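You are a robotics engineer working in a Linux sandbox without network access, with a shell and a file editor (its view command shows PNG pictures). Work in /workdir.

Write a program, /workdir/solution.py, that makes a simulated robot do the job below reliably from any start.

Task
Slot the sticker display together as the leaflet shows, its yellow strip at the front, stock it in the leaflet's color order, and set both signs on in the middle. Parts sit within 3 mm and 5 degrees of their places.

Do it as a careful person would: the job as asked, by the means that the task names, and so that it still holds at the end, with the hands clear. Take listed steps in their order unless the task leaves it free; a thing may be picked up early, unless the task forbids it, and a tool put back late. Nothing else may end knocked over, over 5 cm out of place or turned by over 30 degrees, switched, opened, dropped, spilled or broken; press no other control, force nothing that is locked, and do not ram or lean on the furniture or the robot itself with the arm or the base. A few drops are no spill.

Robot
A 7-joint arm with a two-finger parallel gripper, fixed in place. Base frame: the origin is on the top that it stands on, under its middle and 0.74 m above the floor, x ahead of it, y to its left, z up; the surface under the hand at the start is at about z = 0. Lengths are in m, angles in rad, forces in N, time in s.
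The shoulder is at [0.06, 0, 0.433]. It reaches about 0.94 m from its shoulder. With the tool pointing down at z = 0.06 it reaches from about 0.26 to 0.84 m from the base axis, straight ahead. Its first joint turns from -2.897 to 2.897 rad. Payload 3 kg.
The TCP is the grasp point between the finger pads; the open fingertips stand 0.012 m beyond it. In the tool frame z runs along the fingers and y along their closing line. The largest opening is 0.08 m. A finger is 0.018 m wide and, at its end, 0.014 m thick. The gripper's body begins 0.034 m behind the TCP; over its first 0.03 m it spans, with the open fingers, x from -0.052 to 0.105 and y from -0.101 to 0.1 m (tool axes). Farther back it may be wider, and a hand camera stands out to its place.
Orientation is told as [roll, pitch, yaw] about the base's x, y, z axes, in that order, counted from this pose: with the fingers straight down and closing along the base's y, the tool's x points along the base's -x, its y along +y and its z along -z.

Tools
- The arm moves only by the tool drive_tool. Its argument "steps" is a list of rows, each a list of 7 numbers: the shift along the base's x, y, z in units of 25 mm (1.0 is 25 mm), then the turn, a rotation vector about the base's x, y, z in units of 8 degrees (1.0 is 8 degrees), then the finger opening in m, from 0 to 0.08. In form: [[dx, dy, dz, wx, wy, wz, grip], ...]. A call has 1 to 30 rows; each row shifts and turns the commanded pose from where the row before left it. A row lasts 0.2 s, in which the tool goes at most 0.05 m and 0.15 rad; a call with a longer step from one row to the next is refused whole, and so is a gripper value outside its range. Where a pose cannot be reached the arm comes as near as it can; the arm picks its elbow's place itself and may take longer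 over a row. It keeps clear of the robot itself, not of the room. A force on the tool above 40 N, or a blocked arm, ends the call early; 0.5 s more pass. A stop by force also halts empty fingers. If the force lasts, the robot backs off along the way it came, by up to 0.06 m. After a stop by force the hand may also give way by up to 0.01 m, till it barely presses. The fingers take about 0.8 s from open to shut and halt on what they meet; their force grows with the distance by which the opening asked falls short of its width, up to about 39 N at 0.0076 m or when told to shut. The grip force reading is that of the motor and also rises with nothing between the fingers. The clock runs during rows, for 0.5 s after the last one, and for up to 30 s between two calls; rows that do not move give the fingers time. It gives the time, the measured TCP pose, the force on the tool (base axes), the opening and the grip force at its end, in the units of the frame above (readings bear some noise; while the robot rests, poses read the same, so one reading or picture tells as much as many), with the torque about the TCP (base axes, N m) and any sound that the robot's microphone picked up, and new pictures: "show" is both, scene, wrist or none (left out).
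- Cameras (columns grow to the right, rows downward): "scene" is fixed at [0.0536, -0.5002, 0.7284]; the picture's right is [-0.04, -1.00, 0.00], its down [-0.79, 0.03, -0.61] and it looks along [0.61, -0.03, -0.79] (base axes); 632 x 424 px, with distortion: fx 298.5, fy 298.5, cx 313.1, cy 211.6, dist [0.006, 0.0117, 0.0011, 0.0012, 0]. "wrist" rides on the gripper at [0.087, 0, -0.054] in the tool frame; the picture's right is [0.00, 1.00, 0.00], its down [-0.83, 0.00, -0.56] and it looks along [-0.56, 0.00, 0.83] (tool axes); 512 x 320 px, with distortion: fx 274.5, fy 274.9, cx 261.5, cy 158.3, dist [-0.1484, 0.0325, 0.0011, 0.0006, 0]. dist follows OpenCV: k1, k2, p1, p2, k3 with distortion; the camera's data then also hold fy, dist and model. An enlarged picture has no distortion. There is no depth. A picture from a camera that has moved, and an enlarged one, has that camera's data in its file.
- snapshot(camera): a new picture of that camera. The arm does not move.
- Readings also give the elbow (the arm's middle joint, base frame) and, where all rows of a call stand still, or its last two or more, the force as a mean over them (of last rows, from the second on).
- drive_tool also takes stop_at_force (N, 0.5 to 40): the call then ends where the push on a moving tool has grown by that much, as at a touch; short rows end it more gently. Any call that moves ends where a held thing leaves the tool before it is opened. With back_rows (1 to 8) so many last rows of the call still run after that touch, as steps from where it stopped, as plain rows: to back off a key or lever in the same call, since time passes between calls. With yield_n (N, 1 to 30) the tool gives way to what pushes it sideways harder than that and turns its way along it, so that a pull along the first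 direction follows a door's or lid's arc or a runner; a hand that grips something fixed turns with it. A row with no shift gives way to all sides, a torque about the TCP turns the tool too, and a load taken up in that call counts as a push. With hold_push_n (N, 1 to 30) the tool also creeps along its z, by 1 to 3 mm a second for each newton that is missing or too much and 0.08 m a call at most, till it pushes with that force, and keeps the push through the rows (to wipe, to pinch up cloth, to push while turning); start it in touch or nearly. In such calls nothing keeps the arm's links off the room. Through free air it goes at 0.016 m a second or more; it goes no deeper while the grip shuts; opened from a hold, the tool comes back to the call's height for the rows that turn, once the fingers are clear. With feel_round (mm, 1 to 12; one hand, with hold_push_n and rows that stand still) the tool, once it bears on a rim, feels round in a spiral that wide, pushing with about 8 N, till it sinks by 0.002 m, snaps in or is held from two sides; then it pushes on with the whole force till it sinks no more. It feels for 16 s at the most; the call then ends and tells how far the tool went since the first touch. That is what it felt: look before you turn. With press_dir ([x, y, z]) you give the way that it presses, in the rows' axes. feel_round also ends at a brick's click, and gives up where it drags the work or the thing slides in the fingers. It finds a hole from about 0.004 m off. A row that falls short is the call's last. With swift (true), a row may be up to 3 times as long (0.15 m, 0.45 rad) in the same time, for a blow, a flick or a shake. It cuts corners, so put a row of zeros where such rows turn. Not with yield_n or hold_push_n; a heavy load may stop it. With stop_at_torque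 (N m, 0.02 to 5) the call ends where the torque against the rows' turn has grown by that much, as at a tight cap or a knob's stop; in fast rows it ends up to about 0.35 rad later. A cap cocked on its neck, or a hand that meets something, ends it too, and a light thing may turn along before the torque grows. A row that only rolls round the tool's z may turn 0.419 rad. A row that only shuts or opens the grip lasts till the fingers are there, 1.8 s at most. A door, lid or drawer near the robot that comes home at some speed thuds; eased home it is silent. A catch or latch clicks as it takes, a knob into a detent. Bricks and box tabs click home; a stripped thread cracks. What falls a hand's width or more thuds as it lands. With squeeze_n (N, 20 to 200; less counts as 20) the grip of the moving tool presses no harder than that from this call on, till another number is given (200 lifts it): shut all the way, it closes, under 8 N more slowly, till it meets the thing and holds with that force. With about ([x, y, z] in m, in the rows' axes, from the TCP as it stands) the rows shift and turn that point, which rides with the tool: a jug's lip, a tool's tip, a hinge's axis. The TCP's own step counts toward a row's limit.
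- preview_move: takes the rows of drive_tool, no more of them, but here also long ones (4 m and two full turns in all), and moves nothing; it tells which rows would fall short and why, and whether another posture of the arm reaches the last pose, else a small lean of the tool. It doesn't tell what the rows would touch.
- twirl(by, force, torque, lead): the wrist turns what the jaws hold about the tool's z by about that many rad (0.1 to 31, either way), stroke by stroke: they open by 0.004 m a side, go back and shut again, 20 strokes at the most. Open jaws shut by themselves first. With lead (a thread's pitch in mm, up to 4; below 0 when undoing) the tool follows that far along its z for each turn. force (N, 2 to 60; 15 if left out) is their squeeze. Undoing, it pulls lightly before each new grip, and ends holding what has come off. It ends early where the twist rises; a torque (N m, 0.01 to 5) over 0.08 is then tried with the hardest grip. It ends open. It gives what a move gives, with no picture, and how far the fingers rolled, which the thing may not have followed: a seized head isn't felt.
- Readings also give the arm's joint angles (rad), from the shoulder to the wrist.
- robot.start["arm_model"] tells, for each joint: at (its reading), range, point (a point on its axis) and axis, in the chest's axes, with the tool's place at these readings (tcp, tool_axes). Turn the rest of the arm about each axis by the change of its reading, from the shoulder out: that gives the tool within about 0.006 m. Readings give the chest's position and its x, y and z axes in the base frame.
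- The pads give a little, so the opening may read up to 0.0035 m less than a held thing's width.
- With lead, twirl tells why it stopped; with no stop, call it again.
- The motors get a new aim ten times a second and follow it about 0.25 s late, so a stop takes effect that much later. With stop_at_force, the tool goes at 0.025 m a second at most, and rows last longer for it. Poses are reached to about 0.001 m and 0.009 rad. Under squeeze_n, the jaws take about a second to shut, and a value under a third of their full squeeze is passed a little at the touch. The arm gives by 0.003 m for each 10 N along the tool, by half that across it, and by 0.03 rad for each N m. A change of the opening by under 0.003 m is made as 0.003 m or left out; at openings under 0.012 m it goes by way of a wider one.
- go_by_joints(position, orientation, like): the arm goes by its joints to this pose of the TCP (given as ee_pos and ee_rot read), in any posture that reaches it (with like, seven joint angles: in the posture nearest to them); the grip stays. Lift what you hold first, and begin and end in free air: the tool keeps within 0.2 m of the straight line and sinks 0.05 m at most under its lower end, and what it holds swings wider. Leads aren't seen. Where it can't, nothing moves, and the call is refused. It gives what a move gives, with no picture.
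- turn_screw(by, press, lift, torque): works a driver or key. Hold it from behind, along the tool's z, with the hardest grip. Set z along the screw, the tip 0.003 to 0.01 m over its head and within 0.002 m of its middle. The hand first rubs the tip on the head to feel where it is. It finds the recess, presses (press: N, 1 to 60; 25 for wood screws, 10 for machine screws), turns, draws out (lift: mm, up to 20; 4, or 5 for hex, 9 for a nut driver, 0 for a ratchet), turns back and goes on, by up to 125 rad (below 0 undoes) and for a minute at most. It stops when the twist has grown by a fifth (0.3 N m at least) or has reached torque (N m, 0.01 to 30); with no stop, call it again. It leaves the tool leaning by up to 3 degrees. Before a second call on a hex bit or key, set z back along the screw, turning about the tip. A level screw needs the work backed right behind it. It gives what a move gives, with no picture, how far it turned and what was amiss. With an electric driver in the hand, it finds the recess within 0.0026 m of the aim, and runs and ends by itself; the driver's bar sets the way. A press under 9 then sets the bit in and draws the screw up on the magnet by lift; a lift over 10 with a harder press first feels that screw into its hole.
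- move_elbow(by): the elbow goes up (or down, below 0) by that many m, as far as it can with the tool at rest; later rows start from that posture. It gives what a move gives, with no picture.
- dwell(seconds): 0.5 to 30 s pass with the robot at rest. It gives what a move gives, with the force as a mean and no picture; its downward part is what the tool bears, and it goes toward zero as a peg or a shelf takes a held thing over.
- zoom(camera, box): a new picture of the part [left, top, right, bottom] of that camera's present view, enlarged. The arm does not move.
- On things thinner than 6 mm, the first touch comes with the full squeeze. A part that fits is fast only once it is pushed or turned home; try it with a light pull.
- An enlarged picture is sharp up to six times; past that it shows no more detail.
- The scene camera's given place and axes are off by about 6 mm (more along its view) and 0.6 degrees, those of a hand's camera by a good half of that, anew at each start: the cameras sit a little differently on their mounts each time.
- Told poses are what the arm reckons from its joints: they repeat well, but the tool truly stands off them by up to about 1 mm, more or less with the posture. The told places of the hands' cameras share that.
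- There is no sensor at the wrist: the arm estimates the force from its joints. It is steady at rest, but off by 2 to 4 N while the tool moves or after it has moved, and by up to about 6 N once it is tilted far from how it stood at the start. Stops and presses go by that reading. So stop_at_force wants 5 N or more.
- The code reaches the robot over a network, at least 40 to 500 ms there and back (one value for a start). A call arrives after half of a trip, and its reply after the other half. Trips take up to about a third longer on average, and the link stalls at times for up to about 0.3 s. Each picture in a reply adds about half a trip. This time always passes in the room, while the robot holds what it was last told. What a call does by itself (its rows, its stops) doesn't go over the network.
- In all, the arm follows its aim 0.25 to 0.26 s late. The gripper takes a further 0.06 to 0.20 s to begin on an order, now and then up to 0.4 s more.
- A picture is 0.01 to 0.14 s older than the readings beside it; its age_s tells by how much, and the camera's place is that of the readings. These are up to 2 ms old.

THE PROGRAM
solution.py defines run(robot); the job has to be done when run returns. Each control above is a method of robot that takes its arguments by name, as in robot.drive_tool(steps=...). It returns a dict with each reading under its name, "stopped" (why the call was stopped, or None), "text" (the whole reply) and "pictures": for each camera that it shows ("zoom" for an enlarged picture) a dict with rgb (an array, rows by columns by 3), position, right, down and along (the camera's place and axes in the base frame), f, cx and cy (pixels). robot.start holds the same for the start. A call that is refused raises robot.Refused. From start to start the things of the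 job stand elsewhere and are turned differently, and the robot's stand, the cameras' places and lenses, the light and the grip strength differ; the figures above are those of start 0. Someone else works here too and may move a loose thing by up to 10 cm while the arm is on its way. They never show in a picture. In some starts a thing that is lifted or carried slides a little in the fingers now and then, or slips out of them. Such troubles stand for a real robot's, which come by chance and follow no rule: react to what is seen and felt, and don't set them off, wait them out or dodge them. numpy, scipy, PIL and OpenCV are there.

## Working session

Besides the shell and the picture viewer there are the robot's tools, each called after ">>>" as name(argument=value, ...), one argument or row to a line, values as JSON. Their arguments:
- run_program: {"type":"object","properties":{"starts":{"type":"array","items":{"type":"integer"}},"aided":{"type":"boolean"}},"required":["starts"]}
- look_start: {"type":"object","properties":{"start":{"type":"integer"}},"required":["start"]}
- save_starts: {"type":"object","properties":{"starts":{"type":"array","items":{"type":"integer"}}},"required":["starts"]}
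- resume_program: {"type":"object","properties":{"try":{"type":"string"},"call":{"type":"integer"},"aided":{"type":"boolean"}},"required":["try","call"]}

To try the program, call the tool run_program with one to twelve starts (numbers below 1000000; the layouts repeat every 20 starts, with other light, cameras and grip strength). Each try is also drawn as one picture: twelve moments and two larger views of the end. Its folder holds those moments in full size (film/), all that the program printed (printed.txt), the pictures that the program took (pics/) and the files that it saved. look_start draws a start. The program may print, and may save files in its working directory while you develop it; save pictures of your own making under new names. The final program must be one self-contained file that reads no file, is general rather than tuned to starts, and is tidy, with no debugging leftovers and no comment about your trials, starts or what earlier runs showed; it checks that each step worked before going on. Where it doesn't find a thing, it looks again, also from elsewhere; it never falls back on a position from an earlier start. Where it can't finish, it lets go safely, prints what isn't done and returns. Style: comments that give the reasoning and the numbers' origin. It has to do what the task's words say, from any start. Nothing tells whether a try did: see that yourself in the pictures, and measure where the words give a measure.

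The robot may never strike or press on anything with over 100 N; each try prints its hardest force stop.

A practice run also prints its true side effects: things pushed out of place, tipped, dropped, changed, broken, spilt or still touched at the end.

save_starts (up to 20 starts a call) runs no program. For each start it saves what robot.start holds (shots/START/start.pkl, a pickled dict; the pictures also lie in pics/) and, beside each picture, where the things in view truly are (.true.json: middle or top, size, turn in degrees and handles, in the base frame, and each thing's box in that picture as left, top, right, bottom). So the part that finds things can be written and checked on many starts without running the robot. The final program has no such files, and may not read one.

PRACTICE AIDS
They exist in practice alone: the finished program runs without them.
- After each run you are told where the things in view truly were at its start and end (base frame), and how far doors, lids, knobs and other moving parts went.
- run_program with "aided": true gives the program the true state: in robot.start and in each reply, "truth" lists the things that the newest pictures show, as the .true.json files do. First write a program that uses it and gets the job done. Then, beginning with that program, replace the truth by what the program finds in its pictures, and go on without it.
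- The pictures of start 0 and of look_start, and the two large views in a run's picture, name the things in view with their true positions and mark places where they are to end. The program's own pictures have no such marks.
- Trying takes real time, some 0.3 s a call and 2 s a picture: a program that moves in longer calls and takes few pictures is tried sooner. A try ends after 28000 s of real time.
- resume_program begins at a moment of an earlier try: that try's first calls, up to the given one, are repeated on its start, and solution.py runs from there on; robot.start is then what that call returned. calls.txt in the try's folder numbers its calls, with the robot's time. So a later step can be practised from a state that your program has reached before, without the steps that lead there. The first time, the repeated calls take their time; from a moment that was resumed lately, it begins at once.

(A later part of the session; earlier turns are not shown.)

```bash
cd /workdir; cat src/45_parts.py src/55_plans.py
```

```text
# ----------------------------------------------------------------------------
# The parts: where each goes, how it may be gripped, and the way in
# ----------------------------------------------------------------------------

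class Grasp(collections.namedtuple("Grasp", "tool width cost roll face interim", defaults=[0.0, None, False])):
    """The tool's pose in the part's frame, once the fingers are shut.

    roll (rad, about the tool's x): the hand comes down leaning to one side, and the pads tip the part
    over by that much as they close. face: of a plate that is held by its edges, the normal toward the hand.
    interim: it is so far off the middle that the part would swivel between the pads as it is pushed home.
    """

    def leaving(self, pose):
        """The shift that takes the open fingertips off the edges of a plate at this pose."""
        return np.eye(4) if self.face is None else frame(0.015 * pose[:3, :3] @ self.face)

    def over(self, pose, back=0.0):
        """The tool about to grip the part at this pose, or so far back: as straight up as the gripped faces allow."""
        across = (pose @ self.tool)[:3, 1]
        return shift(*back * unit(EZ - across[2] * across)) @ pose @ self.tool @ turn(EX, self.roll)

    @property
    def feel(self):
        """On a plate's edges every millimetre counts, so the fingertips feel for the floor from this far up."""
        return 0.0 if self.face is None else 0.003

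    @property
    def gap(self):
        """Wide enough to clear the part. Under 12 mm the fingers would swing wider on their way."""
        return max(self.width + 0.006, 0.0122)

    @property
    def entry_gap(self):
        return self.gap + 2.5 * TIP * abs(np.tan(self.roll))


class Way(collections.namedtuple("Way", "points rims nudges")):
    """How a part comes down to a place, in mm from there and in the display's axes.

    points: x, y, z and maybe a tilt about x (degrees). They keep it off what is beside it for as long as can be.
    rims: the heights at which it may land on something. nudges: the shifts to try then, each both ways.
    """

    def frames(self, touched=()):
        """The ends of the rows, from 2 mm over the last touch.

        The arm stops 0.25 s late and gives by 1 mm for 2.6 N. So near a rim, at the bottom and where it has
        touched before, it goes 1.3 mm a row: that keeps a touch near 10 N.
        """
        points = np.array([(*point, 0)[:4] for point in self.points[::-1]], float)
        heights = [*points[:, 2], *(rim + 1.8 - 1.3 * k for rim in (*self.rims, 0, *touched) for k in range(6))]
        z = np.unique(np.minimum(heights, min(touched, default=np.inf) + 1.8))[::-1]
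        x, y, _, tilt = (np.interp(z, points[:, 2], column) for column in points.T)
        return twist(np.c_[x * MM, y * MM, z * MM, np.outer(tilt * DEG, EX)])


STRAIGHT_DOWN = Way([(0, 0, 8)], (5, -5), ())     # onto the mat, from 7 mm too early to 10 mm too late
INTO_HOLDER = Way([(0, 0, 15)], [10], np.outer((1.2, 2.4, 3.6, 4.8), EY))     # it has 1.8 mm to spare


def grasps_at(spot, closing, width, angles=(0,), ahead=0, cost=0.0, inward=-EZ):
    """Grasps from above (or along inward), swung by these angles (degrees) about the closing line, with
    the camera on either side. The TCP lies at the spot (mm), or so far from it toward the camera."""
    grasps = []
    for angle, y in itertools.product(angles, (closing, -closing)):
        z = apply(turn(closing, angle * DEG), inward)
        x = np.cross(y, z)
        grasps.append(Grasp(frame((spot + ahead * x) * MM, np.transpose([x, y, z])), width * MM, cost))
    return grasps


def box_grasps():
    """Across each pair of faces and from all round, so that a box that lies can be fetched and stood up.
    With the TCP 4.5 mm under its top, the fingertips just clear the rail behind a pocket. Over its broad
    face the TCP stays 1.5 mm outside, or leaning fingertips would reach the table."""
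    grasps, half = [], np.array([23, 8.5, 32])
    for closing, outward, inset in itertools.product(np.eye(3), itertools.product((-1, 0, 1), repeat=3), (4.5, 1)):
        outward = np.array(outward)
        spot = 32 * EZ + outward * (half - [inset, -1.5, inset])
        if outward.any() and not outward @ closing and (inset > 1 or not outward[1]) and (outward[1] or not closing[2]):
            # Whatever leaves less of the pads on the box costs.
            cost = 0.5 * (inset == 1) + 0.1 * (abs(outward).sum() > 1) + 0.8 * abs(outward[1]) + 0.3 * closing[2]
            grasps += grasps_at(spot, closing, 2 * half @ closing, range(-45, 46, 15), cost=cost, inward=-unit(outward))
    return grasps


def dip(angle):
    """How far (mm) the fingertips' lowest corner is under the TCP, with the hand swung by so many degrees."""
    return 12 * np.cos(angle * DEG) + 9 * abs(np.sin(angle * DEG))


def clear_of(shape, grasps):
    """Those grasps that keep the hand's body off the part."""
    return [grasp for grasp in grasps
            if distances_to_blocks(apply(inverse(grasp.tool), shape.skin), hand_blocks(grasp.width)[8:]).min() > 0.003]


def along_top(shape, height, width, offsets, angles=(0,), ahead=0):
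    """Grasps across a part's top edge, the fingertips as deep as with the upright TCP at this height."""
    return clear_of(shape, [grasp for x, angle in itertools.product(offsets, angles) for grasp in grasps_at(
        x * EX + (height - 12 + dip(angle)) * EZ, EY, width, [angle], ahead, abs(x) / 50)])


def by_corners(shape, offset, width):
    """Grasps at 45 degrees on a plate's top corners. They serve when it is upright and when it stands on an end."""
    return [grasp._replace(interim=True) for end in (-1, 1)
            for grasp in along_top(shape, shape.size[2] / MM - 2, width, [end * offset], [end * 45])]


def by_edges(shape, spots, closing, width, angles=(0, -25, 25, -45, 45), tipped=0.0):
    """Grasps at these x and z, for a part that has fallen on its face (its top tipped down by so many degrees more).

    The fingertips go 15 mm deep, or to 0.8 mm off the floor. The angles count toward the part's top, or else toward
    its right end. Swung by 45 degrees one way as it picks and the other way as it puts, the hand stands the part up.
    """
    grasps, thickness = [], shape.size[1] / MM
    for face, (x, z), angle in itertools.product((EY, -EY), spots, angles):
        spot, up = x * EX + z * EZ, face * np.cos(tipped * DEG) - EZ * np.sin(tipped * DEG)
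        cost = 0.5 + np.linalg.norm(spot - shape.middle / MM) / 100
        spot += up * ((shape.vertices / MM - spot) @ up).min() + up * (max(0.8, thickness - 15) + dip(angle))
        across, swing = unit(closing - (closing @ up) * up), angle * np.cross(closing, face).sum()
        grasps += [grasp._replace(face=up if thickness < 15 else None)
                   for grasp in grasps_at(spot, across, width, [swing], cost=cost, inward=-up)]
    return clear_of(shape, grasps)


def rough_grasps(part, floor, alley):
    """For a part that leans on something, or lies askew in an alley where the hand only fits lengthwise:
    level grasps across it, wherever it is narrow enough. It would swing from one far off its middle,
    and creep out of one where it tapers."""
    points, grasps = apply(part.pose, part.shape.skin) / MM, []
    for along in [*part.level_axes, np.cross(EZ, alley)]:
        closing, stations = np.cross(EZ, along), points @ along
        for station in np.arange(stations.min() + 9, stations.max() - 8, 12):
            slab = points[abs(stations - station) < 9]      # as wide as a finger
            top = slab[:, 2].max()
            slab = slab[slab[:, 2] > top - 25]
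            sides = slab[np.argsort(slab @ closing)[[0, -1]]]
            tips = min(sides[:, 2].min() - 4, top - 15)
            spot = station * along + (sides @ closing).mean() * closing + max(tips, floor / MM + 0.8) * EZ
            halves = np.array_split(slab[np.argsort(slab @ along)] @ closing, 2)
            cost = abs(station - stations.mean()) / 50 + abs(np.ptp(halves[0]) - np.ptp(halves[1])) / 9
            width, face = np.ptp(sides @ closing), part.pose[2, :3] if tips < floor / MM else None
            for angle, roll in ((0, 0), (-25, 0), (25, 0), (0, -20), (0, 20)):
                grasps += [Grasp(inverse(part.pose) @ grasp.tool, grasp.width, cost + abs(roll) / 10, roll * DEG, face)
                           for grasp in grasps_at(spot + dip(angle) * EZ, closing, width, [angle])]
    return clear_of(part.shape, [grasp for grasp in grasps if grasp.gap < OPEN])


def stance(shape, turned):
    """The shape so turned, with its middle above the origin and its underside at zero."""
    return shift(*-apply(turned, shape.middle)[:2], -apply(turned, shape.vertices)[:, 2].min()) @ turned


UPRIGHT = np.eye(4)
ON_FACE, ON_END = ([turn(axis, np.pi / 2), turn(-axis, np.pi / 2)] for axis in (EX, EY))


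class Part(Thing):
    """A piece of the kit.

    place: where it ends, in the display's frame (mm). turns: the ways round that it may sit there (degrees).
    holder: what it first stands in. firm: whether it bears the gripper's full squeeze.
    """

    def __init__(self, name, shape, grasps, place=None, way=None, turns=(0, 180), holder=None, firm=False):
        super().__init__(name, shape)
        self.grasps, self.place, self.way, self.turns, self.firm = grasps, place, way, turns, firm
        self.holder = holder and Thing("holder", holder)
        self.falls = [ON_FACE[0], ON_END[0]]    # how else it may come to rest, but for what looks alike
        self.rests = [UPRIGHT, *ON_FACE]        # how it may be set down on its way
        self.prop_lean = None   # degrees; if given, it may be stood on end in a holder, where it leans twice as much
        self.may_lie = False    # whether to reckon with those falls
        self.twin = None        # turns it into a pose that only its print, notches or holes tell from its own
        self.double = None      # a part of its shape that may pass for it
        self.holes = None       # a shape of those holes alone
        self.bother = 3         # what it costs, in carries, to move it out of the way
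        self.carrier = None     # the rail that a sign sits on
        self.in_doubt = False   # whether it needs a close look before it is gripped
        self.shut_in = False    # whether it must be moved before the frame is built
        self.placed = False
        self.last_seen = None   # where it was when it was lost from sight,
        self.missed_from = np.zeros(3)      # and where the camera was

    @property
    def upright(self):
        return self.pose[2, 2] > 0.99

    @property
    def level_axes(self):
        return unit(self.pose[:3, :3].T * [1, 1, 0])[abs(self.pose[2, :3]) < 0.7]

    @property
    def stances(self):
        return [stance(self.shape, turned) for turned in [UPRIGHT] + self.falls * self.may_lie]

    def turned_over(self, axis, angle):
        return frame(self.shape.middle) @ turn(axis, angle * DEG) @ frame(-self.shape.middle)


NUDGES = (0.6 * EY, 0.6 * EX, 1.2 * EY, 1.2 * EX)


def step(name, tier):
    """One that has fallen on its face is stood on its end first, and from there laid on its holes."""
    height = RISE * (tier + 1)
    shape, offsets = step_shape(height), (0, -15, 15, -30, 30, -45, 45)
    grasps = along_top(shape, height - 3, 23.7, offsets, (-45, *range(-40, 41, 10), 45))
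    # Between the robot's slab and the leaflet, a step may leave the hand no room unless that leans aside.
    grasps += [grasp._replace(roll=roll * DEG, cost=grasp.cost + 1 + abs(roll) / 10) for roll in (-20, -12, 12, 20)
               for grasp in along_top(shape, height - 3, 23.7, (0, -20, 20, -40, 40), range(-30, 31, 15))]
    grasps += by_edges(shape, [(x, height / 2) for x in (0, -25, 25, -45, 45, -63, 63)], EZ, height)
    way = Way([(0, 3 * tier, RISE + 4), (0, 3 * tier, PEG_HEIGHT + 5), (0, 0, PEG_HEIGHT + 3)], [PEG_HEIGHT], NUDGES)
    part = Part(name, shape, grasps, (0, PEG_Y[tier], 0), way, firm=True)
    part.rests += ON_END
    if not tier:        # it is square in section
        part.twin, part.holes = part.turned_over(EX, 90), step_shape(height, holes_only=True)
    return part


def side(name, hand):
    """It is gripped in its tall half, as low as the hand's body allows over the top. A push on its far end
    would swivel it between the pads, so it dips its back corner into the slot first (by 2.5 mm, at 3 degrees),
    and the slot then guides the rest."""
    shape, grasps = side_shape(), grasps_at(22 * EX + 76 * EZ, EY, 6)
    # If it has fallen on its face, it is taken between its bottom edge and the flat top of one of its lower two stairs,
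    # and stood on its back edge. From there it is taken across its faces.
    grasps += by_edges(shape, [(-45, 15)], EZ, 30) + by_edges(shape, [(-20, 27)], EZ, 54)
    grasps += clear_of(shape, grasps_at(np.array([-6, 0, 46]), EY, 6, (-25, -45, -65), cost=1))
    way = Way([(3 * hand, -1.5, SLOT_DEPTH + 2 * RISE + 6, -3), (3 * hand, -1.5, 16, -3), (0, -1.5, 14, -3),
               (0, -1.5, 8.5, -3), (0, 0.3, 6.5, -3), (0, 0.3, 3)], (SLOT_DEPTH + 2.5, 5),
              (0.6 * EX, 1.2 * EX, 1.2 * EY, 1.8 * EX))
    part = Part(name, shape, grasps, (hand * SIDE_X, 0, -SLOT_DEPTH), way, [90], holder_shape(70), True)
    part.falls = [*ON_FACE, ON_END[0]]
    part.rests = [UPRIGHT, *part.falls]
    return part


def rail(name, tier):
    """The fingertips stay over its holder (10 mm high). Off the middle, the camera sees its near end.
    One that has fallen on its face is stood on its end in a holder, and taken from there by its upper corner."""
    height, grip = (46, 42) if tier == 3 else (22, 24)
    shape = rail_shape(height)
    grasps = (along_top(shape, grip, 5, (0, -20, 20, -40, 40), range(-30, 31, 10), ahead=12)
              + by_corners(shape, 72, 5)
              + by_edges(shape, [(x, height / 2) for x in (0, -30, 30, -58, 58, -80, 80, -89, 89)], EZ, height))
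    part = Part(name, shape, grasps, (0, RAIL_Y[tier], min(tier, 2) * RISE),
                Way([(0, 0, height + 4)], (height, height / 2), NUDGES), holder=holder_shape(118), firm=True)
    part.twin, part.prop_lean = part.turned_over(EY, 180), 5
    return part


def frame_parts():
    """In the leaflet's order."""
    return [step("low step", 0), step("high step", 1), side("left side", -1), side("right side", 1),
            *map(rail, ("front rail", "middle rail", "rear rail", "back panel"), range(4))]


def sign(name, shape, grasps, place, way, tipped):
    """One that has fallen rests on its foot and its top edge, so it is turned by more than a right angle."""
    part = Part(name, shape, grasps, place, way)
    part.rests = [UPRIGHT, turn(EX, (90 + tipped) * DEG), turn(-EX, (90 + tipped) * DEG)]
    part.falls = part.rests[1:2]
    return part


def signs():
    # The small sign is set on by its ends: across its faces, the hand's body would meet the back panel.
    # A higher grip clears more things, but leaves less of the pads on the sign.
    shape, nudges = sign_shape("red", 10, 36, 31, (22.5, 10, 10)), np.outer((0.5, 1, 1.5, 2), EY)
    grips = (31, EX, 36, 0), (35, EX, 36, 0.4), (30, EY, 3, 0.3), (35, EY, 3, 0.9)
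    grasps = [grasp for height, closing, width, cost in grips
              for grasp in grasps_at(height * EZ, closing, width, range(-40, 41, 20), cost=cost)]
    grasps += by_edges(shape, [(0, 22)], EX, 36, (0, 25, 47, 50), 8.2)
    small = sign("small sign", shape, grasps, (0, RAIL_Y[0], 22 - 10), Way([(0, 0, 13)], [10], nudges), 8.2)
    # If the header has fallen, it is stood up as a rail is.
    shape = sign_shape("amber", 16, 130, 81, (53, 94, 30))
    grasps = (along_top(shape, 76, 3, (0, -20, 20), range(-30, 31, 10)) + by_corners(shape, 48, 3)
              + by_edges(shape, [(x, 50) for x in (-30, 30, -52, 52)], EZ, 62, tipped=2.4)
              + by_edges(shape, [(0, 8)], EX, 30, (0, -25, 25, 35), 2.4))
    way = Way([(0, 2, 38), (0, 2, 21), (0, 0, 19)], [16], nudges)
    header = sign("header sign", shape, grasps, (0, RAIL_Y[3], 94 - 16), way, 2.4)
    header.prop_lean = 10
    return small, header


def boxes():
    grasps = box_grasps()
    stock = {colour: Part(colour + " box", box_shape(colour), grasps) for colour in BOX_COLOURS}
    for box in stock.values():
        box.may_lie, box.twin, box.bother = True, box.turned_over(EY, 180), 1.5
        box.rests += ON_END
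    stock["brown"].double = stock["orange"]
    return stock


def assign(box, row, column):
    """Gives a box its place. Rows count from the front and columns from the left; a row is stocked from the right."""
    # A row has 5 mm to spare, and most of that is kept for the last box to go in. A sign's foot reaches
    # 1.6 mm into the middle of the front pocket and of the back one, so those rows stand off it.
    box.place = ((column - 1) * BOX_PITCH + (0.2, 0.8, 0.4)[column],
                 (RAIL_Y[row] + RAIL_Y[row + 1]) / 2 + 0.6 * (1 - row), row * RISE)
    # It passes its neighbour's top at 64 mm, the side and the rail behind it at 46, the rail before it at 22.
    x, y = -2.5 * (column > 0), -1.5 + 0.6 * (row == 2)
    inward = EX if column == 0 else -EX
    box.way = Way([(-2.5, y, 68), (-2.5, y, 53), (x, y, 50), (x, y, 32), (x, 0, 28), (x, 0, 15), (0, 0, 10)],
                  (46, 22), (inward, EY, 2 * inward))
    return box


# ----------------------------------------------------------------------------
# Planning: a chain of carries takes a part from stop to stop, till it is in its place
# ----------------------------------------------------------------------------

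PICK, PUT = 0, 1
LEAST_ROOM = (0.0015, 0.0005)   # for the hand as it picks a part, and as it puts one: then the part guides it
MOST_LEAN = 52 * DEG
CARRY_PRICE = 3.0               # on a scale where the hand's leaning by one radian costs 1

# A stop has a price for setting the part down there, and one for leaving it there. Its kind is "home" (the part's
# place in the display), "mat", "holder" (on end in one) or "dump" (on the mat, but tilted as it was found).
Stop = collections.namedtuple("Stop", "pose price end_price kind", defaults=["mat"])
# The hands are the tool poses and openings that the carry needs room for; blockers are the loose things in that room.
Carry = collections.namedtuple("Carry", "part grasp opening room stop price hands blockers")


class Chains:
    """The prices of picking and of putting a part, at each stop and with each grasp. Stop 0 is where it is.
    They start out hopeful, and only those on the cheapest chain are checked, over and over, till that one stands."""

    def __init__(self, bench, part, grasps, stops, loose):
        self.bench, self.part, self.kinematics = bench, part, bench.arm.chain
        self.stops = [Stop(part.pose, np.inf, np.inf)] + stops
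        self.grasps, self.obstacles = grasps, Obstacles(bench.things(part))
        self.tolls = CARRY_PRICE * np.array([t.bother if t in loose else np.inf for t in self.obstacles.things])
        poses, stop_prices, self.end_prices, kinds = map(np.array, zip(*self.stops))
        floors = np.minimum(lowest(poses, part.shape.bounds)[:, 0], bench.level)
        self.prices = np.stack([self.hopeful_prices(grasp, poses, floors) for grasp in self.grasps], -1)
        swivels = np.outer(kinds == "home", [grasp.interim for grasp in grasps])
        self.prices[PUT] += stop_prices[:, None] + 3 * CARRY_PRICE * swivels
        self.within_reach, self.checks, self.rooms = set(), {}, {}
        if part is bench.held:
            self.prices[PICK, 0], self.rooms[PICK, 0, 0] = 0, np.full(len(self.tolls), Obstacles.FAR)

    def hopeful_prices(self, grasp, poses, floors):
        """Leaning costs. So do a wrist near its stop, a long turn of it, and the likes of what has gone wrong."""
        tools = poses @ np.array([grasp.tool @ turn(EX, grasp.roll), grasp.tool])[:, None]
        lean, wrist = lean_of(tools), self.kinematics.wrist_turn(tools)
        prices = lean + 0.02 * (wrist - self.kinematics.middle[6]) ** 2
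        prices[PICK] += CARRY_PRICE + grasp.cost
        prices[PICK, 0] += 0.05 * abs(wrist[PICK, 0] - self.kinematics.wrist_turn(self.bench.arm.pose))
        prices[PUT] += 0.05 * abs(wrist[PUT] - wrist[PICK, 0])
        for mishap in self.bench.mishaps:       # alike means within 15 mm and 20 degrees
            prices += CARRY_PRICE * np.exp(-(((tools - mishap) / [0.5, 0.5, 0.5, 0.015]) ** 2).sum((-2, -1)))
        return np.where((lean < MOST_LEAN) & (lowest(tools, hand_blocks(grasp.gap)).min(-1) > floors), prices, np.inf)

    def tool(self, kind, s, g):
        return self.grasps[g].over(self.stops[s].pose) if kind == PICK else self.stops[s].pose @ self.grasps[g].tool

    def hands(self, kind, s, g):
        """The tool poses and openings on the way to a stop and from it, the lowest first."""
        grasp, tool = self.grasps[g], self.tool(kind, s, g)
        if kind == PICK:
            near = grasp.over(self.stops[s].pose, 0.02)
            way = [shift(z=grasp.feel) @ tool, between(tool, near, 0.5), near]
            return [(T, grasp.entry_gap) for T in way + self.bench.column(near, 0.08)]
        # Shut, the pads may overhang the part and land on the one beside it.
        off = grasp.leaving(self.stops[s].pose) @ tool
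        return ([(T, grasp.gap) for T in [tool, off] + self.bench.column(off, 0.1)]
                + [(T, grasp.width - 0.002) for T in [tool] + self.bench.column(tool, 0.02)])

    def check_reach(self, kind, s):
        """The first 15 mm up must go without a change of lean: the part may still be in its holder."""
        hopefuls = np.nonzero(np.isfinite(self.prices[kind, s]))[0]
        poses = [T for g in hopefuls for tool in [self.tool(kind, s, g)]
                 for T in (tool, shift(z=0.015) @ tool, self.kinematics.eased(shift(z=0.12) @ tool))]
        self.prices[kind, s, hopefuls[~self.kinematics.solve(poses)[1].reshape(-1, 3).all(1)]] = np.inf
        self.within_reach.add((kind, s))

    def check(self, kind, s, g):
        """Raises a price to the true one. It pauses at each rise, as the link may then be of no more interest."""
        if (kind, s) not in self.within_reach:
            self.check_reach(kind, s)
        hands, rooms = self.hands(kind, s, g), np.full(len(self.tolls), Obstacles.FAR)
        if np.isinf(self.prices[kind, s, g]) or self.bench.headroom(*hands[0]) < LEAST_ROOM[PUT]:
            self.prices[kind, s, g] = np.inf
            yield True
        for tool, gap in hands:
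            clear = rooms >= LEAST_ROOM[kind]
            rooms = np.minimum(rooms, self.obstacles.from_hand(tool, gap))
            if toll := self.tolls[clear & (rooms < LEAST_ROOM[kind])].sum():
                self.prices[kind, s, g] += toll
                yield True
        # Tight room costs, and so does an arm that is folded to its limit.
        self.prices[kind, s, g] += (max(0, (1, 0.5)[kind] - rooms[rooms >= LEAST_ROOM[kind]].min() / 0.008)
                                    + 5 * apart(hands[0][0], self.kinematics.eased(hands[0][0]))[1])
        self.rooms[kind, s, g] = rooms

    def cheapest(self):
        """The picks and puts of the cheapest chain of up to four carries, by the prices so far."""
        to_go = self.end_prices
        for _ in range(4):
            onward = self.prices[PUT] + to_go[:, None]
            totals = self.prices[PICK] + onward.min(0)
            to_go, before = np.minimum(to_go, totals.min(1)), to_go
            if (to_go == before).all():
                break
        chain, s = [], 0
        while to_go[s] < self.end_prices[s]:
            g = totals[s].argmin()
            chain += [(PICK, s, g), (PUT, s := onward[:, g].argmin(), g)]
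        return chain

    def first_carry(self):
        """The first carry of the cheapest chain that stands the checks; or None."""
        for _ in range(4000):       # some twenty seconds' worth
            chain = self.cheapest()
            unchecked = [link for link in chain if link not in self.rooms]
            if not unchecked:
                return self.carry(*chain[:2]) if chain else None
            for link in unchecked:
                if next(self.checks.setdefault(link, self.check(*link)), False):
                    break
        return None

    def carry(self, pick, put):
        grasp, tool = self.grasps[pick[2]], self.tool(*pick)
        # Room to spare goes into a wider opening, unless that takes a finger down to the floor.
        room = self.rooms[pick].min()
        spare = min(room - 0.002, self.bench.headroom(tool, grasp.entry_gap) / (abs(tool[2, 1]) + 0.01))
        blocked = (self.rooms[pick] < LEAST_ROOM[PICK]) | (self.rooms[put] < LEAST_ROOM[PUT])
        return Carry(self.part, grasp, min(OPEN, grasp.entry_gap + np.clip(spare, 0, 0.012)), room, self.stops[put[1]],
                     self.prices[pick] + self.prices[put], self.hands(*pick) + self.hands(*put),
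                     list(itertools.compress(self.obstacles.things, blocked)))
```

```bash
cd /workdir; cat src/50_bench.py
```

```text
# ----------------------------------------------------------------------------
# The bench: what is known to be where, and moving and looking without touching it
# ----------------------------------------------------------------------------

WHOLE = (0, 0, 512, 320)          # the hand camera's whole picture,
PAST_FINGERS = (64, 0, 448, 240)  # and the part that the fingers leave free
CLOSE_UP = (128, 40, 384, 200)
# A find's merit is its colours' agreement plus the share of its edges found, so 2 at best.
SURE, GOOD, LIKELY, POOR = 1.3, 1.1, 0.9, 0.65
# The median colours of the mat, the base and the leaflet, in the palette's terms.
USUAL = {"mat": (63, 80, 103), "wood": (170, 134, 90), "white": (147, 147, 140)}


def within(centre, radius, floor):
    """That floor, cut down to a disc."""
    return lambda points: np.where(np.linalg.norm((points - centre)[..., :2], axis=-1) < radius, floor(points), np.nan)


def among(spots, height):
    """A floor of this height, as far as these spots reach."""
    sides = ConvexHull(spots[:, :2]).equations
    return lambda points: np.where((points[..., :2] @ sides[:, :2].T + sides[:, 2] < 0).all(-1), height, np.nan)


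class BareMat:
    """A map of where the mat has been seen bare. The signs' stands are known by this alone."""
    CELL = 0.005

    def __init__(self, mat):
        self.mat = mat
        self.corner = mat.shape.corners[0, :2] + self.CELL / 2
        self.votes = np.zeros(np.round(mat.shape.size[:2] / self.CELL).astype(int))

    def points(self, cells):
        return apply(self.mat.pose, np.c_[self.corner + self.CELL * cells, np.zeros(len(cells))])

    def cells(self, points):
        cells = np.round((apply(inverse(self.mat.pose), points)[..., :2] - self.corner) / self.CELL).astype(int)
        return tuple(np.moveaxis(np.clip(cells, 0, np.array(self.votes.shape) - 1), -1, 0))

    def add(self, view, things):
        cells = np.argwhere(np.isfinite(self.votes))
        pixels = view.project(self.points(cells))
        shown = view.shows(pixels, 2)
        x, y = pixels[shown].astype(int).T
        hidden = np.any([np.isfinite(view.shadow(thing)[y // 2, x // 2]) for thing in things + [view.hand]], axis=0)
        self.votes[tuple(cells[shown].T)] += (2 * view.likeness("mat")[y, x] - 1) * ~hidden

    def free_poses(self, shape, resting, things, appeal):
        """For every 30 degrees, the four best poses of the shape, so turned, on bare mat. Each comes with its
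        merit: its room (m) plus the appeal of its spot."""
        free = self.votes > 0
        free[[0, -1]] = free[:, [0, -1]] = False
        for thing in things:
            free[self.cells(apply(thing.pose, thing.shape.skin))] = False
        distance = distance_transform_edt(free) * self.CELL
        spots = self.points(2 * np.argwhere(free[::2, ::2]))
        body = np.r_[shape.corners, shape.corners[0] + shape.size * scatter(30, 3)]
        poses = []
        for yaw in range(0, 360, 30):
            turned = turn(EZ, yaw * DEG) @ stance(shape, resting)
            room = distance[self.cells(spots[:, None] + apply(turned, body))].min(1)
            merit = np.where(room > 0.009, np.minimum(room, 0.04) + appeal(spots), -np.inf)
            for _ in range(4):
                if np.isfinite(merit.max(initial=-np.inf)):
                    spot = spots[merit.argmax()]
                    poses.append((frame(spot) @ turned, merit.max()))
                    merit[np.linalg.norm(spots - spot, axis=1) < 0.08] = -np.inf
        return poses


class Obstacles:
    """The skins of some things, as one cloud of points."""
    FAR = 0.02

    def __init__(self, things):
        skins = [apply(thing.pose, thing.shape.skin) for thing in things]
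        self.things, self.points = things, np.concatenate(skins)
        self.owners = np.repeat(np.arange(len(things)), [len(skin) for skin in skins])

    def distances(self, pose, blocks):
        """How far each thing is from these blocks, given in this frame. FAR stands for more."""
        points = apply(inverse(pose), self.points)
        near = ((points > blocks[:, 0].min(0) - self.FAR) & (points < blocks[:, 1].max(0) + self.FAR)).all(1)
        distances = np.full(len(self.things), self.FAR)
        np.minimum.at(distances, self.owners[near], distances_to_blocks(points[near], blocks))
        return distances

    def from_hand(self, tool, gap):
        """How far each thing is from the hand and the wrist. The arm itself keeps its wrist off the first thing,
        which is its pedestal."""
        distances = self.distances(tool, hand_blocks(gap))
        gaps = distances_to_wrist(self.points, tool)
        near = (gaps < self.FAR) & (self.owners > 0)
        np.minimum.at(distances, self.owners[near], gaps[near])
        return distances


class Bench:
    def __init__(self, robot):
        self.robot, self.arm = robot, Arm(robot)
        self.camera = Camera()
        self.mount = inverse(self.arm.pose) @ View(robot.start["pictures"]["wrist"], self.camera).told
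        self.sightings = []       # pairs of the tool's and the camera's told poses
        self.base, self.leaflet = Thing("base", base_shape()), Thing("leaflet", leaflet_shape())
        self.mat, self.table = Thing("mat", mat_shape()), Thing("table", table_shape())
        self.pedestal = Thing("pedestal", pedestal_shape(), np.eye(4))
        self.parts, self.holders = [], []
        self.level = MAT_HEIGHT * MM      # the mat's top
        self.bare = BareMat(self.mat)
        self.held, self.held_by, self.held_gap, self.taken_from = None, None, 0.0, None
        self.grasp = None         # the tool's pose in the held part's frame
        self.mishaps = []         # tool poses at which a step went wrong
        self.unseen = 0.305       # how high a thing may be that stands unseen: at first, a leaning A3 sheet

    def things(self, *but):
        return [t for t in [self.pedestal, self.base, self.leaflet] + self.holders + self.parts
                if t.pose is not None and t not in but]

    def backdrop(self, *but):
        return self.things(*but) + [self.table] * (self.table.pose is not None)

    @property
    def ceiling(self):
        """The hand travels above all that is loose."""
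        return max([self.unseen] + [part.top + 0.02 for part in self.parts
                                    if not (part.pose is None or part.placed or part is self.held)])

    @property
    def facing(self):
        """The heading of the display's x, in degrees; a look from its front goes 90 more."""
        return heading(self.base.pose[:3, 0]) / DEG

    def on_mat(self, points, margin=0.0):
        return (abs(apply(inverse(self.mat.pose), points)[..., :2]) < self.mat.shape.size[:2] / 2 + margin).all(-1)

    # ---- clearances

    def headroom(self, tool, gap):
        """How far the hand is above the mat or the table. All but the fingers are known less well, by 4 mm."""
        corners = apply(tool, [corners_of(*block) for block in hand_blocks(gap)])
        floor = 0.0 if self.mat.pose is None else self.level - MAT_HEIGHT * MM * ~self.on_mat(corners, 0.01)
        return ((corners[..., 2] - floor).min(1) - 0.004 * (np.arange(len(corners)) >= 8)).min()

    def is_free(self, tool, obstacles):
        """Whether the hand and its load have 15 mm all round at this pose."""
        rooms = obstacles.from_hand(tool, max(self.arm.gap, self.arm.grip))
        if self.held:
            rooms = np.r_[rooms, obstacles.distances(tool @ inverse(self.grasp), self.held.shape.bounds)]
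        return rooms.min() > 0.015

    def underside(self, tool):
        """The height of the lowest point of the hand or its load."""
        heights = lowest(tool, hand_blocks(OPEN))
        if self.held:
            heights = np.r_[heights, lowest(tool @ inverse(self.grasp), self.held.shape.bounds)]
        return heights.min()

    def aloft(self, tool, extra=0.0):
        """This pose, raised if need be till the hand and its load are above the ceiling."""
        for _ in range(2):
            tool = self.arm.chain.eased(shift(z=max(0, self.ceiling + extra - self.underside(tool))) @ tool)
        return tool

    def column(self, tool, height):
        """Poses on the way straight up. Any lean sets in so slowly that the ends of a load stay off the floor."""
        return [self.arm.chain.eased(shift(z=z) @ tool, (z - 0.01) / 0.1)
                for z in np.linspace(0, height, 2 + int(height / 0.02))[1:]]

    # ---- moving

    def lowered(self, poses, obstacles, first, last):
        """A way across that has been let down as far as there is room, so that a load that slips has no far fall.
        It rises and falls only once, and keeps above the first and the last height at its ends."""
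        heights = []
        for tool in poses:
            drop, most = 0.0, self.underside(tool) - self.level - 0.028     # the signs' stands are 20 mm high
            while drop < most and self.is_free(shift(z=-min(drop + 0.012, most)) @ tool, obstacles):
                drop = min(drop + 0.012, most)
            heights.append(tool[2, 3] - drop)
        heights = maximum_filter1d([first, *heights, last], 3)[1:-1]
        heights = np.minimum(np.maximum.accumulate(heights), np.maximum.accumulate(heights[::-1])[::-1])
        return [self.arm.chain.eased(shift(z=z - tool[2, 3]) @ tool) for z, tool in zip(heights, poses)]

    def route(self, goal):
        """A path through free air: up, across and down. None if there is none."""
        arm, obstacles = self.arm, Obstacles(self.things(self.held))
        for extra, detour in itertools.product((0, 0.04, 0.09, 0.2), (False, True)):
            up, over = self.aloft(arm.pose, extra), self.aloft(goal, extra)
            across = arm.chain.swing(up, over, 0.02)
            if detour:      # by way of an easy pose: upright, at middle reach
                middle = across[len(across) // 2]
                via = tool_pose(0.55 * unit(middle[:3, 3] * [1, 1, 0]) + middle[2, 3] * EZ, yaw=yaw_of(middle))
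                across = arm.chain.swing(up, via, 0.02) + arm.chain.swing(via, over, 0.02)
            across = [self.aloft(T) for T in across]
            if not all(self.is_free(T, obstacles) for T in across if min(apart(T, up)[0], apart(T, over)[0]) > 0.03):
                continue
            ways = [[up] + across]
            if self.held and all(part.pose is not None for part in self.parts):
                ways.insert(0, self.lowered(ways[0], obstacles, arm.pose[2, 3], goal[2, 3]))
            for way in ways:
                if arm.chain.solve(way + [goal], 0.03)[1].all():
                    rise = self.column(arm.pose, (way[0] - arm.pose)[2, 3])
                    fall = self.column(goal, (way[-1] - goal)[2, 3])
                    return rise + way[1:] + fall[::-1] + [goal]
        return None

    def move(self, path, **options):
        """Follows a path that should be free."""
        stopped = self.arm.follow(path, **options)
        self.check_hold()
        distance, angle = apart(self.arm.pose, path[-1])
        if distance > 0.004 or angle > 0.04:
            raise Trouble(f"the arm fell {distance / MM:.0f} mm and {angle / DEG:.0f} degrees short ({stopped})")

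    def travel(self, goal):
        path = self.route(goal)
        if path is None:
            raise Trouble("there is no free way to where the hand should go")
        self.move(path, pace=0.03 if self.held else 0.045)

    def unwind(self):
        """Row by row, the arm's first and third joints can wind up against each other till one meets its stop.
        High over the middle of its reach there is room to undo that."""
        if abs(self.arm.reading["joint angles"][2]) > 0.9 and not self.held:
            self.arm.follow(self.route(tool_pose((0.55, 0, 0.45))) or [self.arm.pose])
            if self.arm.pose[2, 3] > 0.44:
                self.arm.unwind()

    def check_hold(self):
        if self.held:
            self.held.pose = self.arm.pose @ inverse(self.grasp)
            if self.arm.gap < 0.5 * self.held_gap:
                self.lose(self.held)
                raise Trouble("it slipped out of the fingers")

    def lose(self, part):
        part.last_seen, part.pose, part.placed = part.middle * [1, 1, 0] + 0.03 * EZ, None, False
        part.may_lie = True
        if part is self.held:
            self.held = None

    # ---- looking

    def snap(self, box=WHOLE):
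        picture = self.robot.zoom(camera="wrist", box=list(box))["pictures"]["zoom"]
        view = View(picture, self.camera, Thing("hand", fingers_shape(round(self.arm.gap / MM * 2) / 2)))
        self.sightings.append((self.arm.told, view.told))
        # The hand settles by up to 0.5 mm after a move's last reading; the camera's place is newer.
        view.hand.pose = self.arm.pose = view.told @ inverse(self.mount)
        self.check_hold()
        return view

    def look_at(self, point, azimuth, elevation, distance, box=PAST_FINGERS):
        """A view of a point, from as near the given direction (degrees) as the arm can manage; or None."""
        # The box's middle lies this far off the optical axis (row 158, 275 px a radian).
        dip = ((box[1] + box[3]) / 2 - 158) / 275
        options = sorted(itertools.product(range(-150, 181, 30), (elevation, 56, 75, 88), (0, 0.08)),
                         key=lambda o: abs(o[0]) + 2 * abs(o[1] - elevation) + 300 * o[2])
        tools = []
        for swerve, steep, farther in options:
            eye = frame(point) @ turn(EZ, (azimuth + swerve + 90) * DEG) @ turn(EX, (90 + steep) * DEG)
            tools.append(eye @ shift(z=-distance - farther) @ turn(EX, dip) @ inverse(self.mount))
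        self.unwind()
        obstacles = Obstacles(self.things(self.held))
        for tool, reached in zip(tools, self.arm.chain.solve(tools, 0.15)[1]):
            fit_for_it = reached and np.allclose(tool, self.aloft(tool))
            if fit_for_it and all(self.is_free(T, obstacles) for T in [tool] + self.column(tool, 0.2)):
                if path := self.route(tool):
                    self.arm.follow(path)
                    return self.snap(box)
        return None

    def find_base(self):
        """Looks where the scene camera sees the mat, then all over the arm's reach."""
        scene = View(self.robot.zoom(camera="scene", box=[0, 0, 632, 424])["pictures"]["zoom"], Camera())
        blue = scene.on_level(np.argwhere(scene.bluest())[:, ::-1], 0.0)
        blue = blue[(abs(np.linalg.norm(blue, axis=1) - 0.6) < 0.35) & (blue[:, 0] > 0.15)]
        spots = [np.median(blue, axis=0)] if len(blue) > 200 else []
        spots += [apply(turn(EZ, angle * DEG), 0.55 * EX) for angle in (0, -30, 30, -60, 60)]
        for spot in spots:
            view = self.look_at(spot, heading(spot) / DEG, 75, 0.5, WHOLE)
            if view and view.bluest().mean() > 0.05:
                self.camera.gain = np.median(view.rgb[view.bluest()], axis=0) / USUAL["mat"]
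                # The table and the floor are wooden, too, so the search keeps to the mat.
                floor = among(view.on_level(np.argwhere(view.bluest())[:, ::-1], 0.0), 0.008)
                merit, pose = search(self.base, [view], [], [stance(self.base.shape, UPRIGHT)], floor, 0.008)
                if merit > SURE:
                    self.base.pose = levelled(pose, pose[2, 3])
                    return view
        raise Trouble("the base was not found")

    def balance(self, views):
        """The three large things serve as a colour chart, but for channels that the camera cuts off."""
        chart = (self.mat, self.base, self.leaflet)
        shown = np.array([np.median(np.concatenate([
            view.rgb[::2, ::2][np.isfinite(view.shadow(thing)) & (view.likeness(thing.shape.colour)[::2, ::2] > 0.5)]
            for view in views]), axis=0) for thing in chart])
        self.camera.gain = np.average(shown / [USUAL[thing.shape.colour] for thing in chart], 0, shown < 245)

    def calibrate(self, views):
        """The base stands still, so views of it from several sides tell how the camera sits on the hand."""
        # The camera's told place is the tool's, plus the mount, which turns with the hand,
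        # plus up to 1 mm that doesn't. The last three equations keep that part small.
        tools, eyes = np.transpose(self.sightings, (1, 0, 2, 3))
        system = np.c_[np.concatenate(tools[:, :3, :3]), np.tile(np.eye(3), (len(tools), 1))]
        system, sums = np.r_[system, 0.3 * np.eye(6)[3:]], np.r_[(eyes - tools)[:, :3, 3].ravel(), 0, 0, 0]
        mount, self.arm.offset = np.linalg.lstsq(system, sums, None)[0].reshape(2, 3)
        self.mount = frame(mount, Rotation.from_matrix((inverse(tools) @ eyes)[:, :3, :3]).mean().as_matrix())
        for view in views:
            view.hand.pose = view.told @ inverse(self.mount)
        loose = [0.004] * 3 + [0.007] * 3       # twice what the robot's maker gives
        others, spread = self.things(self.base), [0.01, 0.01, 0.01, 0, 0, 0.03]
        fit([self.base], views, others, self.base.pose, spread, (12, 9, 6, 4, 3), loose)
        share, _ = fit([self.base], views, others, self.base.pose, spread, (14, 9, 5, 3, 2, 2), loose, fingers=True)
        if share < 0.6:
            raise Trouble("the views of the base do not agree")
        self.level = self.base.pose[2, 3] - BASE_HEIGHT * MM

    def around(self, x, y, z=0.0):
        return apply(self.base.pose, (x, y, z))

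    def sweep(self, turned=0):
        """Views that take in the mat and a margin round it: from the front, and toward both ends."""
        views = []
        for x, azimuth, elevation in ((-0.2, 60, 78), (-0.12, 90, 65), (0.16, 90, 72), (0.27, 0, 62), (0.3, 130, 80)):
            views.append(self.look_at(self.around(x, 0.03), self.facing + azimuth + turned, elevation, 0.44))
        return [view for view in views if view]

    def survey(self):
        views = [self.find_base()] + self.sweep()
        self.calibrate(views)
        for azimuth in (90, 0, 180, 270):
            views += filter(None, [self.look_at(self.around(0, 0.1), self.facing + azimuth, 56, 0.5, WHOLE)])
            for thing, leaning, lean, slack in ((self.mat, 0, 0, 0.003), (self.leaflet, -30, 0.05, 0.007)):
                if thing.pose is None:
                    floor = within(self.base.middle, 0.6, lambda points: self.level - slack / 2)
                    resting = stance(thing.shape, turn(EX, leaning * DEG))
                    merit, pose = search(thing, views, self.things(), [resting], floor, slack, lean)
                    thing.pose = pose if merit > LIKELY else None
            if self.mat.pose is not None and self.leaflet.pose is not None:
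                break
        else:
            raise Trouble("the mat or the leaflet was not found")
        self.balance(views)
        self.unseen = 0.135       # the tallest part stands 0.111 m high
        close = [self.look_at(self.base.middle, self.facing + azimuth, elevation, 0.28, WHOLE)
                 for azimuth, elevation in ((90, 50), (0, 80), (-90, 70))]
        views += filter(None, close)
        self.calibrate(views)
        self.mat.pose = self.table.pose = levelled(self.mat.pose, self.level)
        return views

    def read_leaflet(self):
        """The colours in the leaflet's view from above: rows from the front, columns from the left."""
        # Eight spots in each of the nine boxes' tops, as the leaflet draws them.
        spots = itertools.product(np.diff(RAIL_Y) / 2 + RAIL_Y[:3], (-1, 0, 1), (-12, -4, 4, 12), (-2, 2))
        cells = PLAN_MIDDLE + PLAN_SCALE * np.array([(n * BOX_PITCH + dx, 0, y + dy) for y, n, dx, dy in spots])
        middle, azimuth = apply(self.leaflet.pose, PLAN_MIDDLE * MM), heading(self.leaflet.pose[:3, 1]) / DEG
        votes = np.zeros((9, 9))
        for swerve, elevation in ((0, 65), (-40, 75), (40, 56), (0, 85)):
            view = self.look_at(middle, azimuth + swerve, elevation, 0.33, (160, 60, 352, 180))
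            if view:
                sheet = Thing("leaflet", self.leaflet.shape, self.leaflet.pose)
                fit([sheet], [view], self.things(self.leaflet), sheet.pose, [0.003] * 3 + [0.005] * 3, (8, 5, 3, 2))
                points = apply(sheet.pose, cells * MM)
                pixels = view.project(points)
                seen = view.shows(pixels, 1)
                for thing in self.things(self.leaflet):
                    seen &= np.isinf(thing.hit(view.pose[:3, 3], view.rays(pixels)))
                x, y = np.round(pixels * seen[:, None]).astype(int).T
                votes += np.transpose([(view.likeness(c)[y, x] * seen).reshape(9, -1).mean(1) for c in BOX_COLOURS])
                cell, colour = linear_sum_assignment(-votes)
                # One cell may be hidden: it takes the colour that is left.
                if (votes[cell, colour] > 0.4).sum() >= 8:
                    return np.array(BOX_COLOURS)[colour].reshape(3, 3)
        raise Trouble("the leaflet's colour order could not be read")

    def floor(self, points):
        """The height of what a loose part rests on here: the table, the mat or the base. The leaflet's
        drawings are in the parts' colours, so what seems to be in it or behind it doesn't count."""
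        x, y, _ = np.moveaxis(apply(inverse(self.leaflet.pose), points * [1, 1, 0]), -1, 0)
        on_base = (abs(apply(inverse(self.base.pose), points)[..., :2]) < self.base.shape.size[:2] / 2).all(-1)
        height = self.level + MM * (BASE_HEIGHT * on_base - MAT_HEIGHT * ~self.on_mat(points))
        return np.where(self.on_mat(points, 0.2) & ((abs(x) > 0.21) | (y < 0)), height, np.nan)

    def tell_from_twin(self, part, views):
        """Turns a pose into its twin if the views say so. Returns whether they leave no doubt."""
        if part.twin is None or not part.may_lie:
            return True
        poses, others = np.array([part.pose, part.pose @ part.twin]), self.backdrop(part)
        if part.holes:      # proof is a quarter of their rims
            trials = [Thing("holes", part.holes, pose) for pose in poses]
            rims = [np.concatenate([edge_offsets(view, holes, others, 3)[2] for view in views]) for holes in trials]
            proofs = np.array([((abs(rim) < 2).sum() + 3) / (len(rim) + 10) for rim in rims]) / 0.25
        else:               # proof is half a box's white ring, or both of a rail's notches
            proofs = sum(Evidence(view, part.shape, others).weigh(poses, 600)[0] for view in views) / (270 * MM ** 2)
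        if np.ptp(proofs) > 1:
            part.pose = poses[proofs.argmax()]
        return np.ptp(proofs) > 1

    def haunt(self, part):
        """The floor on which a part is sought: all of it, or that round where it was last seen."""
        return self.floor if part.last_seen is None else within(part.last_seen, 0.25, self.floor)

    def settle(self, part, pose, views):
        """Takes a find in one of the part's stances as its pose."""
        part.pose, part.last_seen = pose, None
        if not (part.carrier and part.upright):     # a stand may raise a sign; else the floor pins the depth
            part.pose = shift(z=self.floor(part.middle) - part.bottom) @ pose
            fit([part], views, self.backdrop(part), frame(part.middle), [0.004, 0.004, 0, 0, 0, 0.03], (5, 3, 2, 2))

    def seek(self, part, views, least=LIKELY, stances=None):
        """Searches these views for a loose part, and keeps its pose if the find has that much merit."""
        others = self.backdrop(part)
        merit, pose = search(part, views, others, stances or part.stances, self.haunt(part))
        if merit > least and part.double and part.double.pose is None:
            own, alien = (agreement(Thing(p.name, p.shape, pose), views, others)[0] for p in (part, part.double))
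            if own < alien + 0.2:       # the true one fits its own colour better by twice that
                return False
        if merit > least:
            # From afar, the small sign covers too few pixels to be sure of, and what was lost may rest on something.
            sure = merit > SURE and part.shape.size[0] > 0.04 and part.last_seen is None
            self.settle(part, pose, views)
            part.in_doubt = not (self.tell_from_twin(part, views) and part.upright and sure)
        return merit > least

    def stray_colour(self, part, views):
        """The spots at which these views show the part's colour though no known thing accounts for it."""
        spots = [np.zeros((0, 3))]
        for view in views:
            patch = (Evidence(view, part.shape, self.backdrop()).votes[0] > 0.5).astype(np.uint8)
            pixels = 2 * np.argwhere(cv2.erode(patch, np.ones((5, 5), np.uint8))[::2, ::2])[:, ::-1]
            spots.append(view.on_level(pixels, self.level + 0.02))
        spots = np.concatenate(spots)
        return spots[np.isfinite(self.haunt(part)(spots))]

    def study(self, part, spot):
        """Looks closely, from three sides, at a part that may lie anyhow near this spot, or lean on something.
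        Returns whether it was made out."""
        looks = [self.look_at(spot, heading(spot) / DEG + swerve, 60, 0.28, CLOSE_UP) for swerve in (0, 120, -120)]
        return self.judge(part, spot, [view for view in looks if view])

    def judge(self, part, spot, views):
        """Plain resting is the likeliest, so any other pose has to fit the views clearly better."""
        others, floor = self.backdrop(part), within(spot, 0.1, self.floor)

        def rated(pose):
            return (0, None) if pose is None else (merit_by_view(part, pose, views, others), pose)

        resting, pose = rated(search(part, views, others, part.stances, floor)[1])
        finds = [(GOOD, None)]
        if part.pose is not None and views:
            refine(part, views, others, frame(part.shape.middle), [0.002] * 3 + [0.02] * 3, [0.005] * 3 + [0.1] * 3)
            finds.append(rated(part.pose))
        if max(resting, finds[-1][0]) < 1.65:
            propped = search(part, views, others, part.stances, lambda at: floor(at) + 0.03, 0.035, tumbled=True)
            finds.append(rated(propped[1]))
        merit, part.pose = max(finds, key=lambda find: find[0])
        if resting > max(merit - 0.1, GOOD):
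            self.settle(part, pose, views)
        if part.pose is not None:
            self.tell_from_twin(part, views)
        part.in_doubt, part.last_seen = False, part.last_seen if part.pose is None else None
        return part.pose is not None

    def find_parts(self, views):
        """Sure finds come first, and large parts before small ones, lest one take the place of a look-alike."""
        parts = sorted(self.parts, key=lambda part: -len(part.shape.specks) * part.shape.speck_area)
        for turned in (0, 60):
            views = views if not turned else self.sweep(turned)
            for sure, part in itertools.product((True, False), parts):
                if part.pose is None:
                    self.seek(part, views, *((SURE, part.stances[:1]) if sure else ()))
            for view in views:
                self.bare.add(view, self.things())
            if all(part.pose is not None for part in parts):
                break
        for part in parts:
            if part.holder and part.pose is not None:
                part.holder.pose = levelled(part.pose, self.level)
                self.holders.append(part.holder)
```

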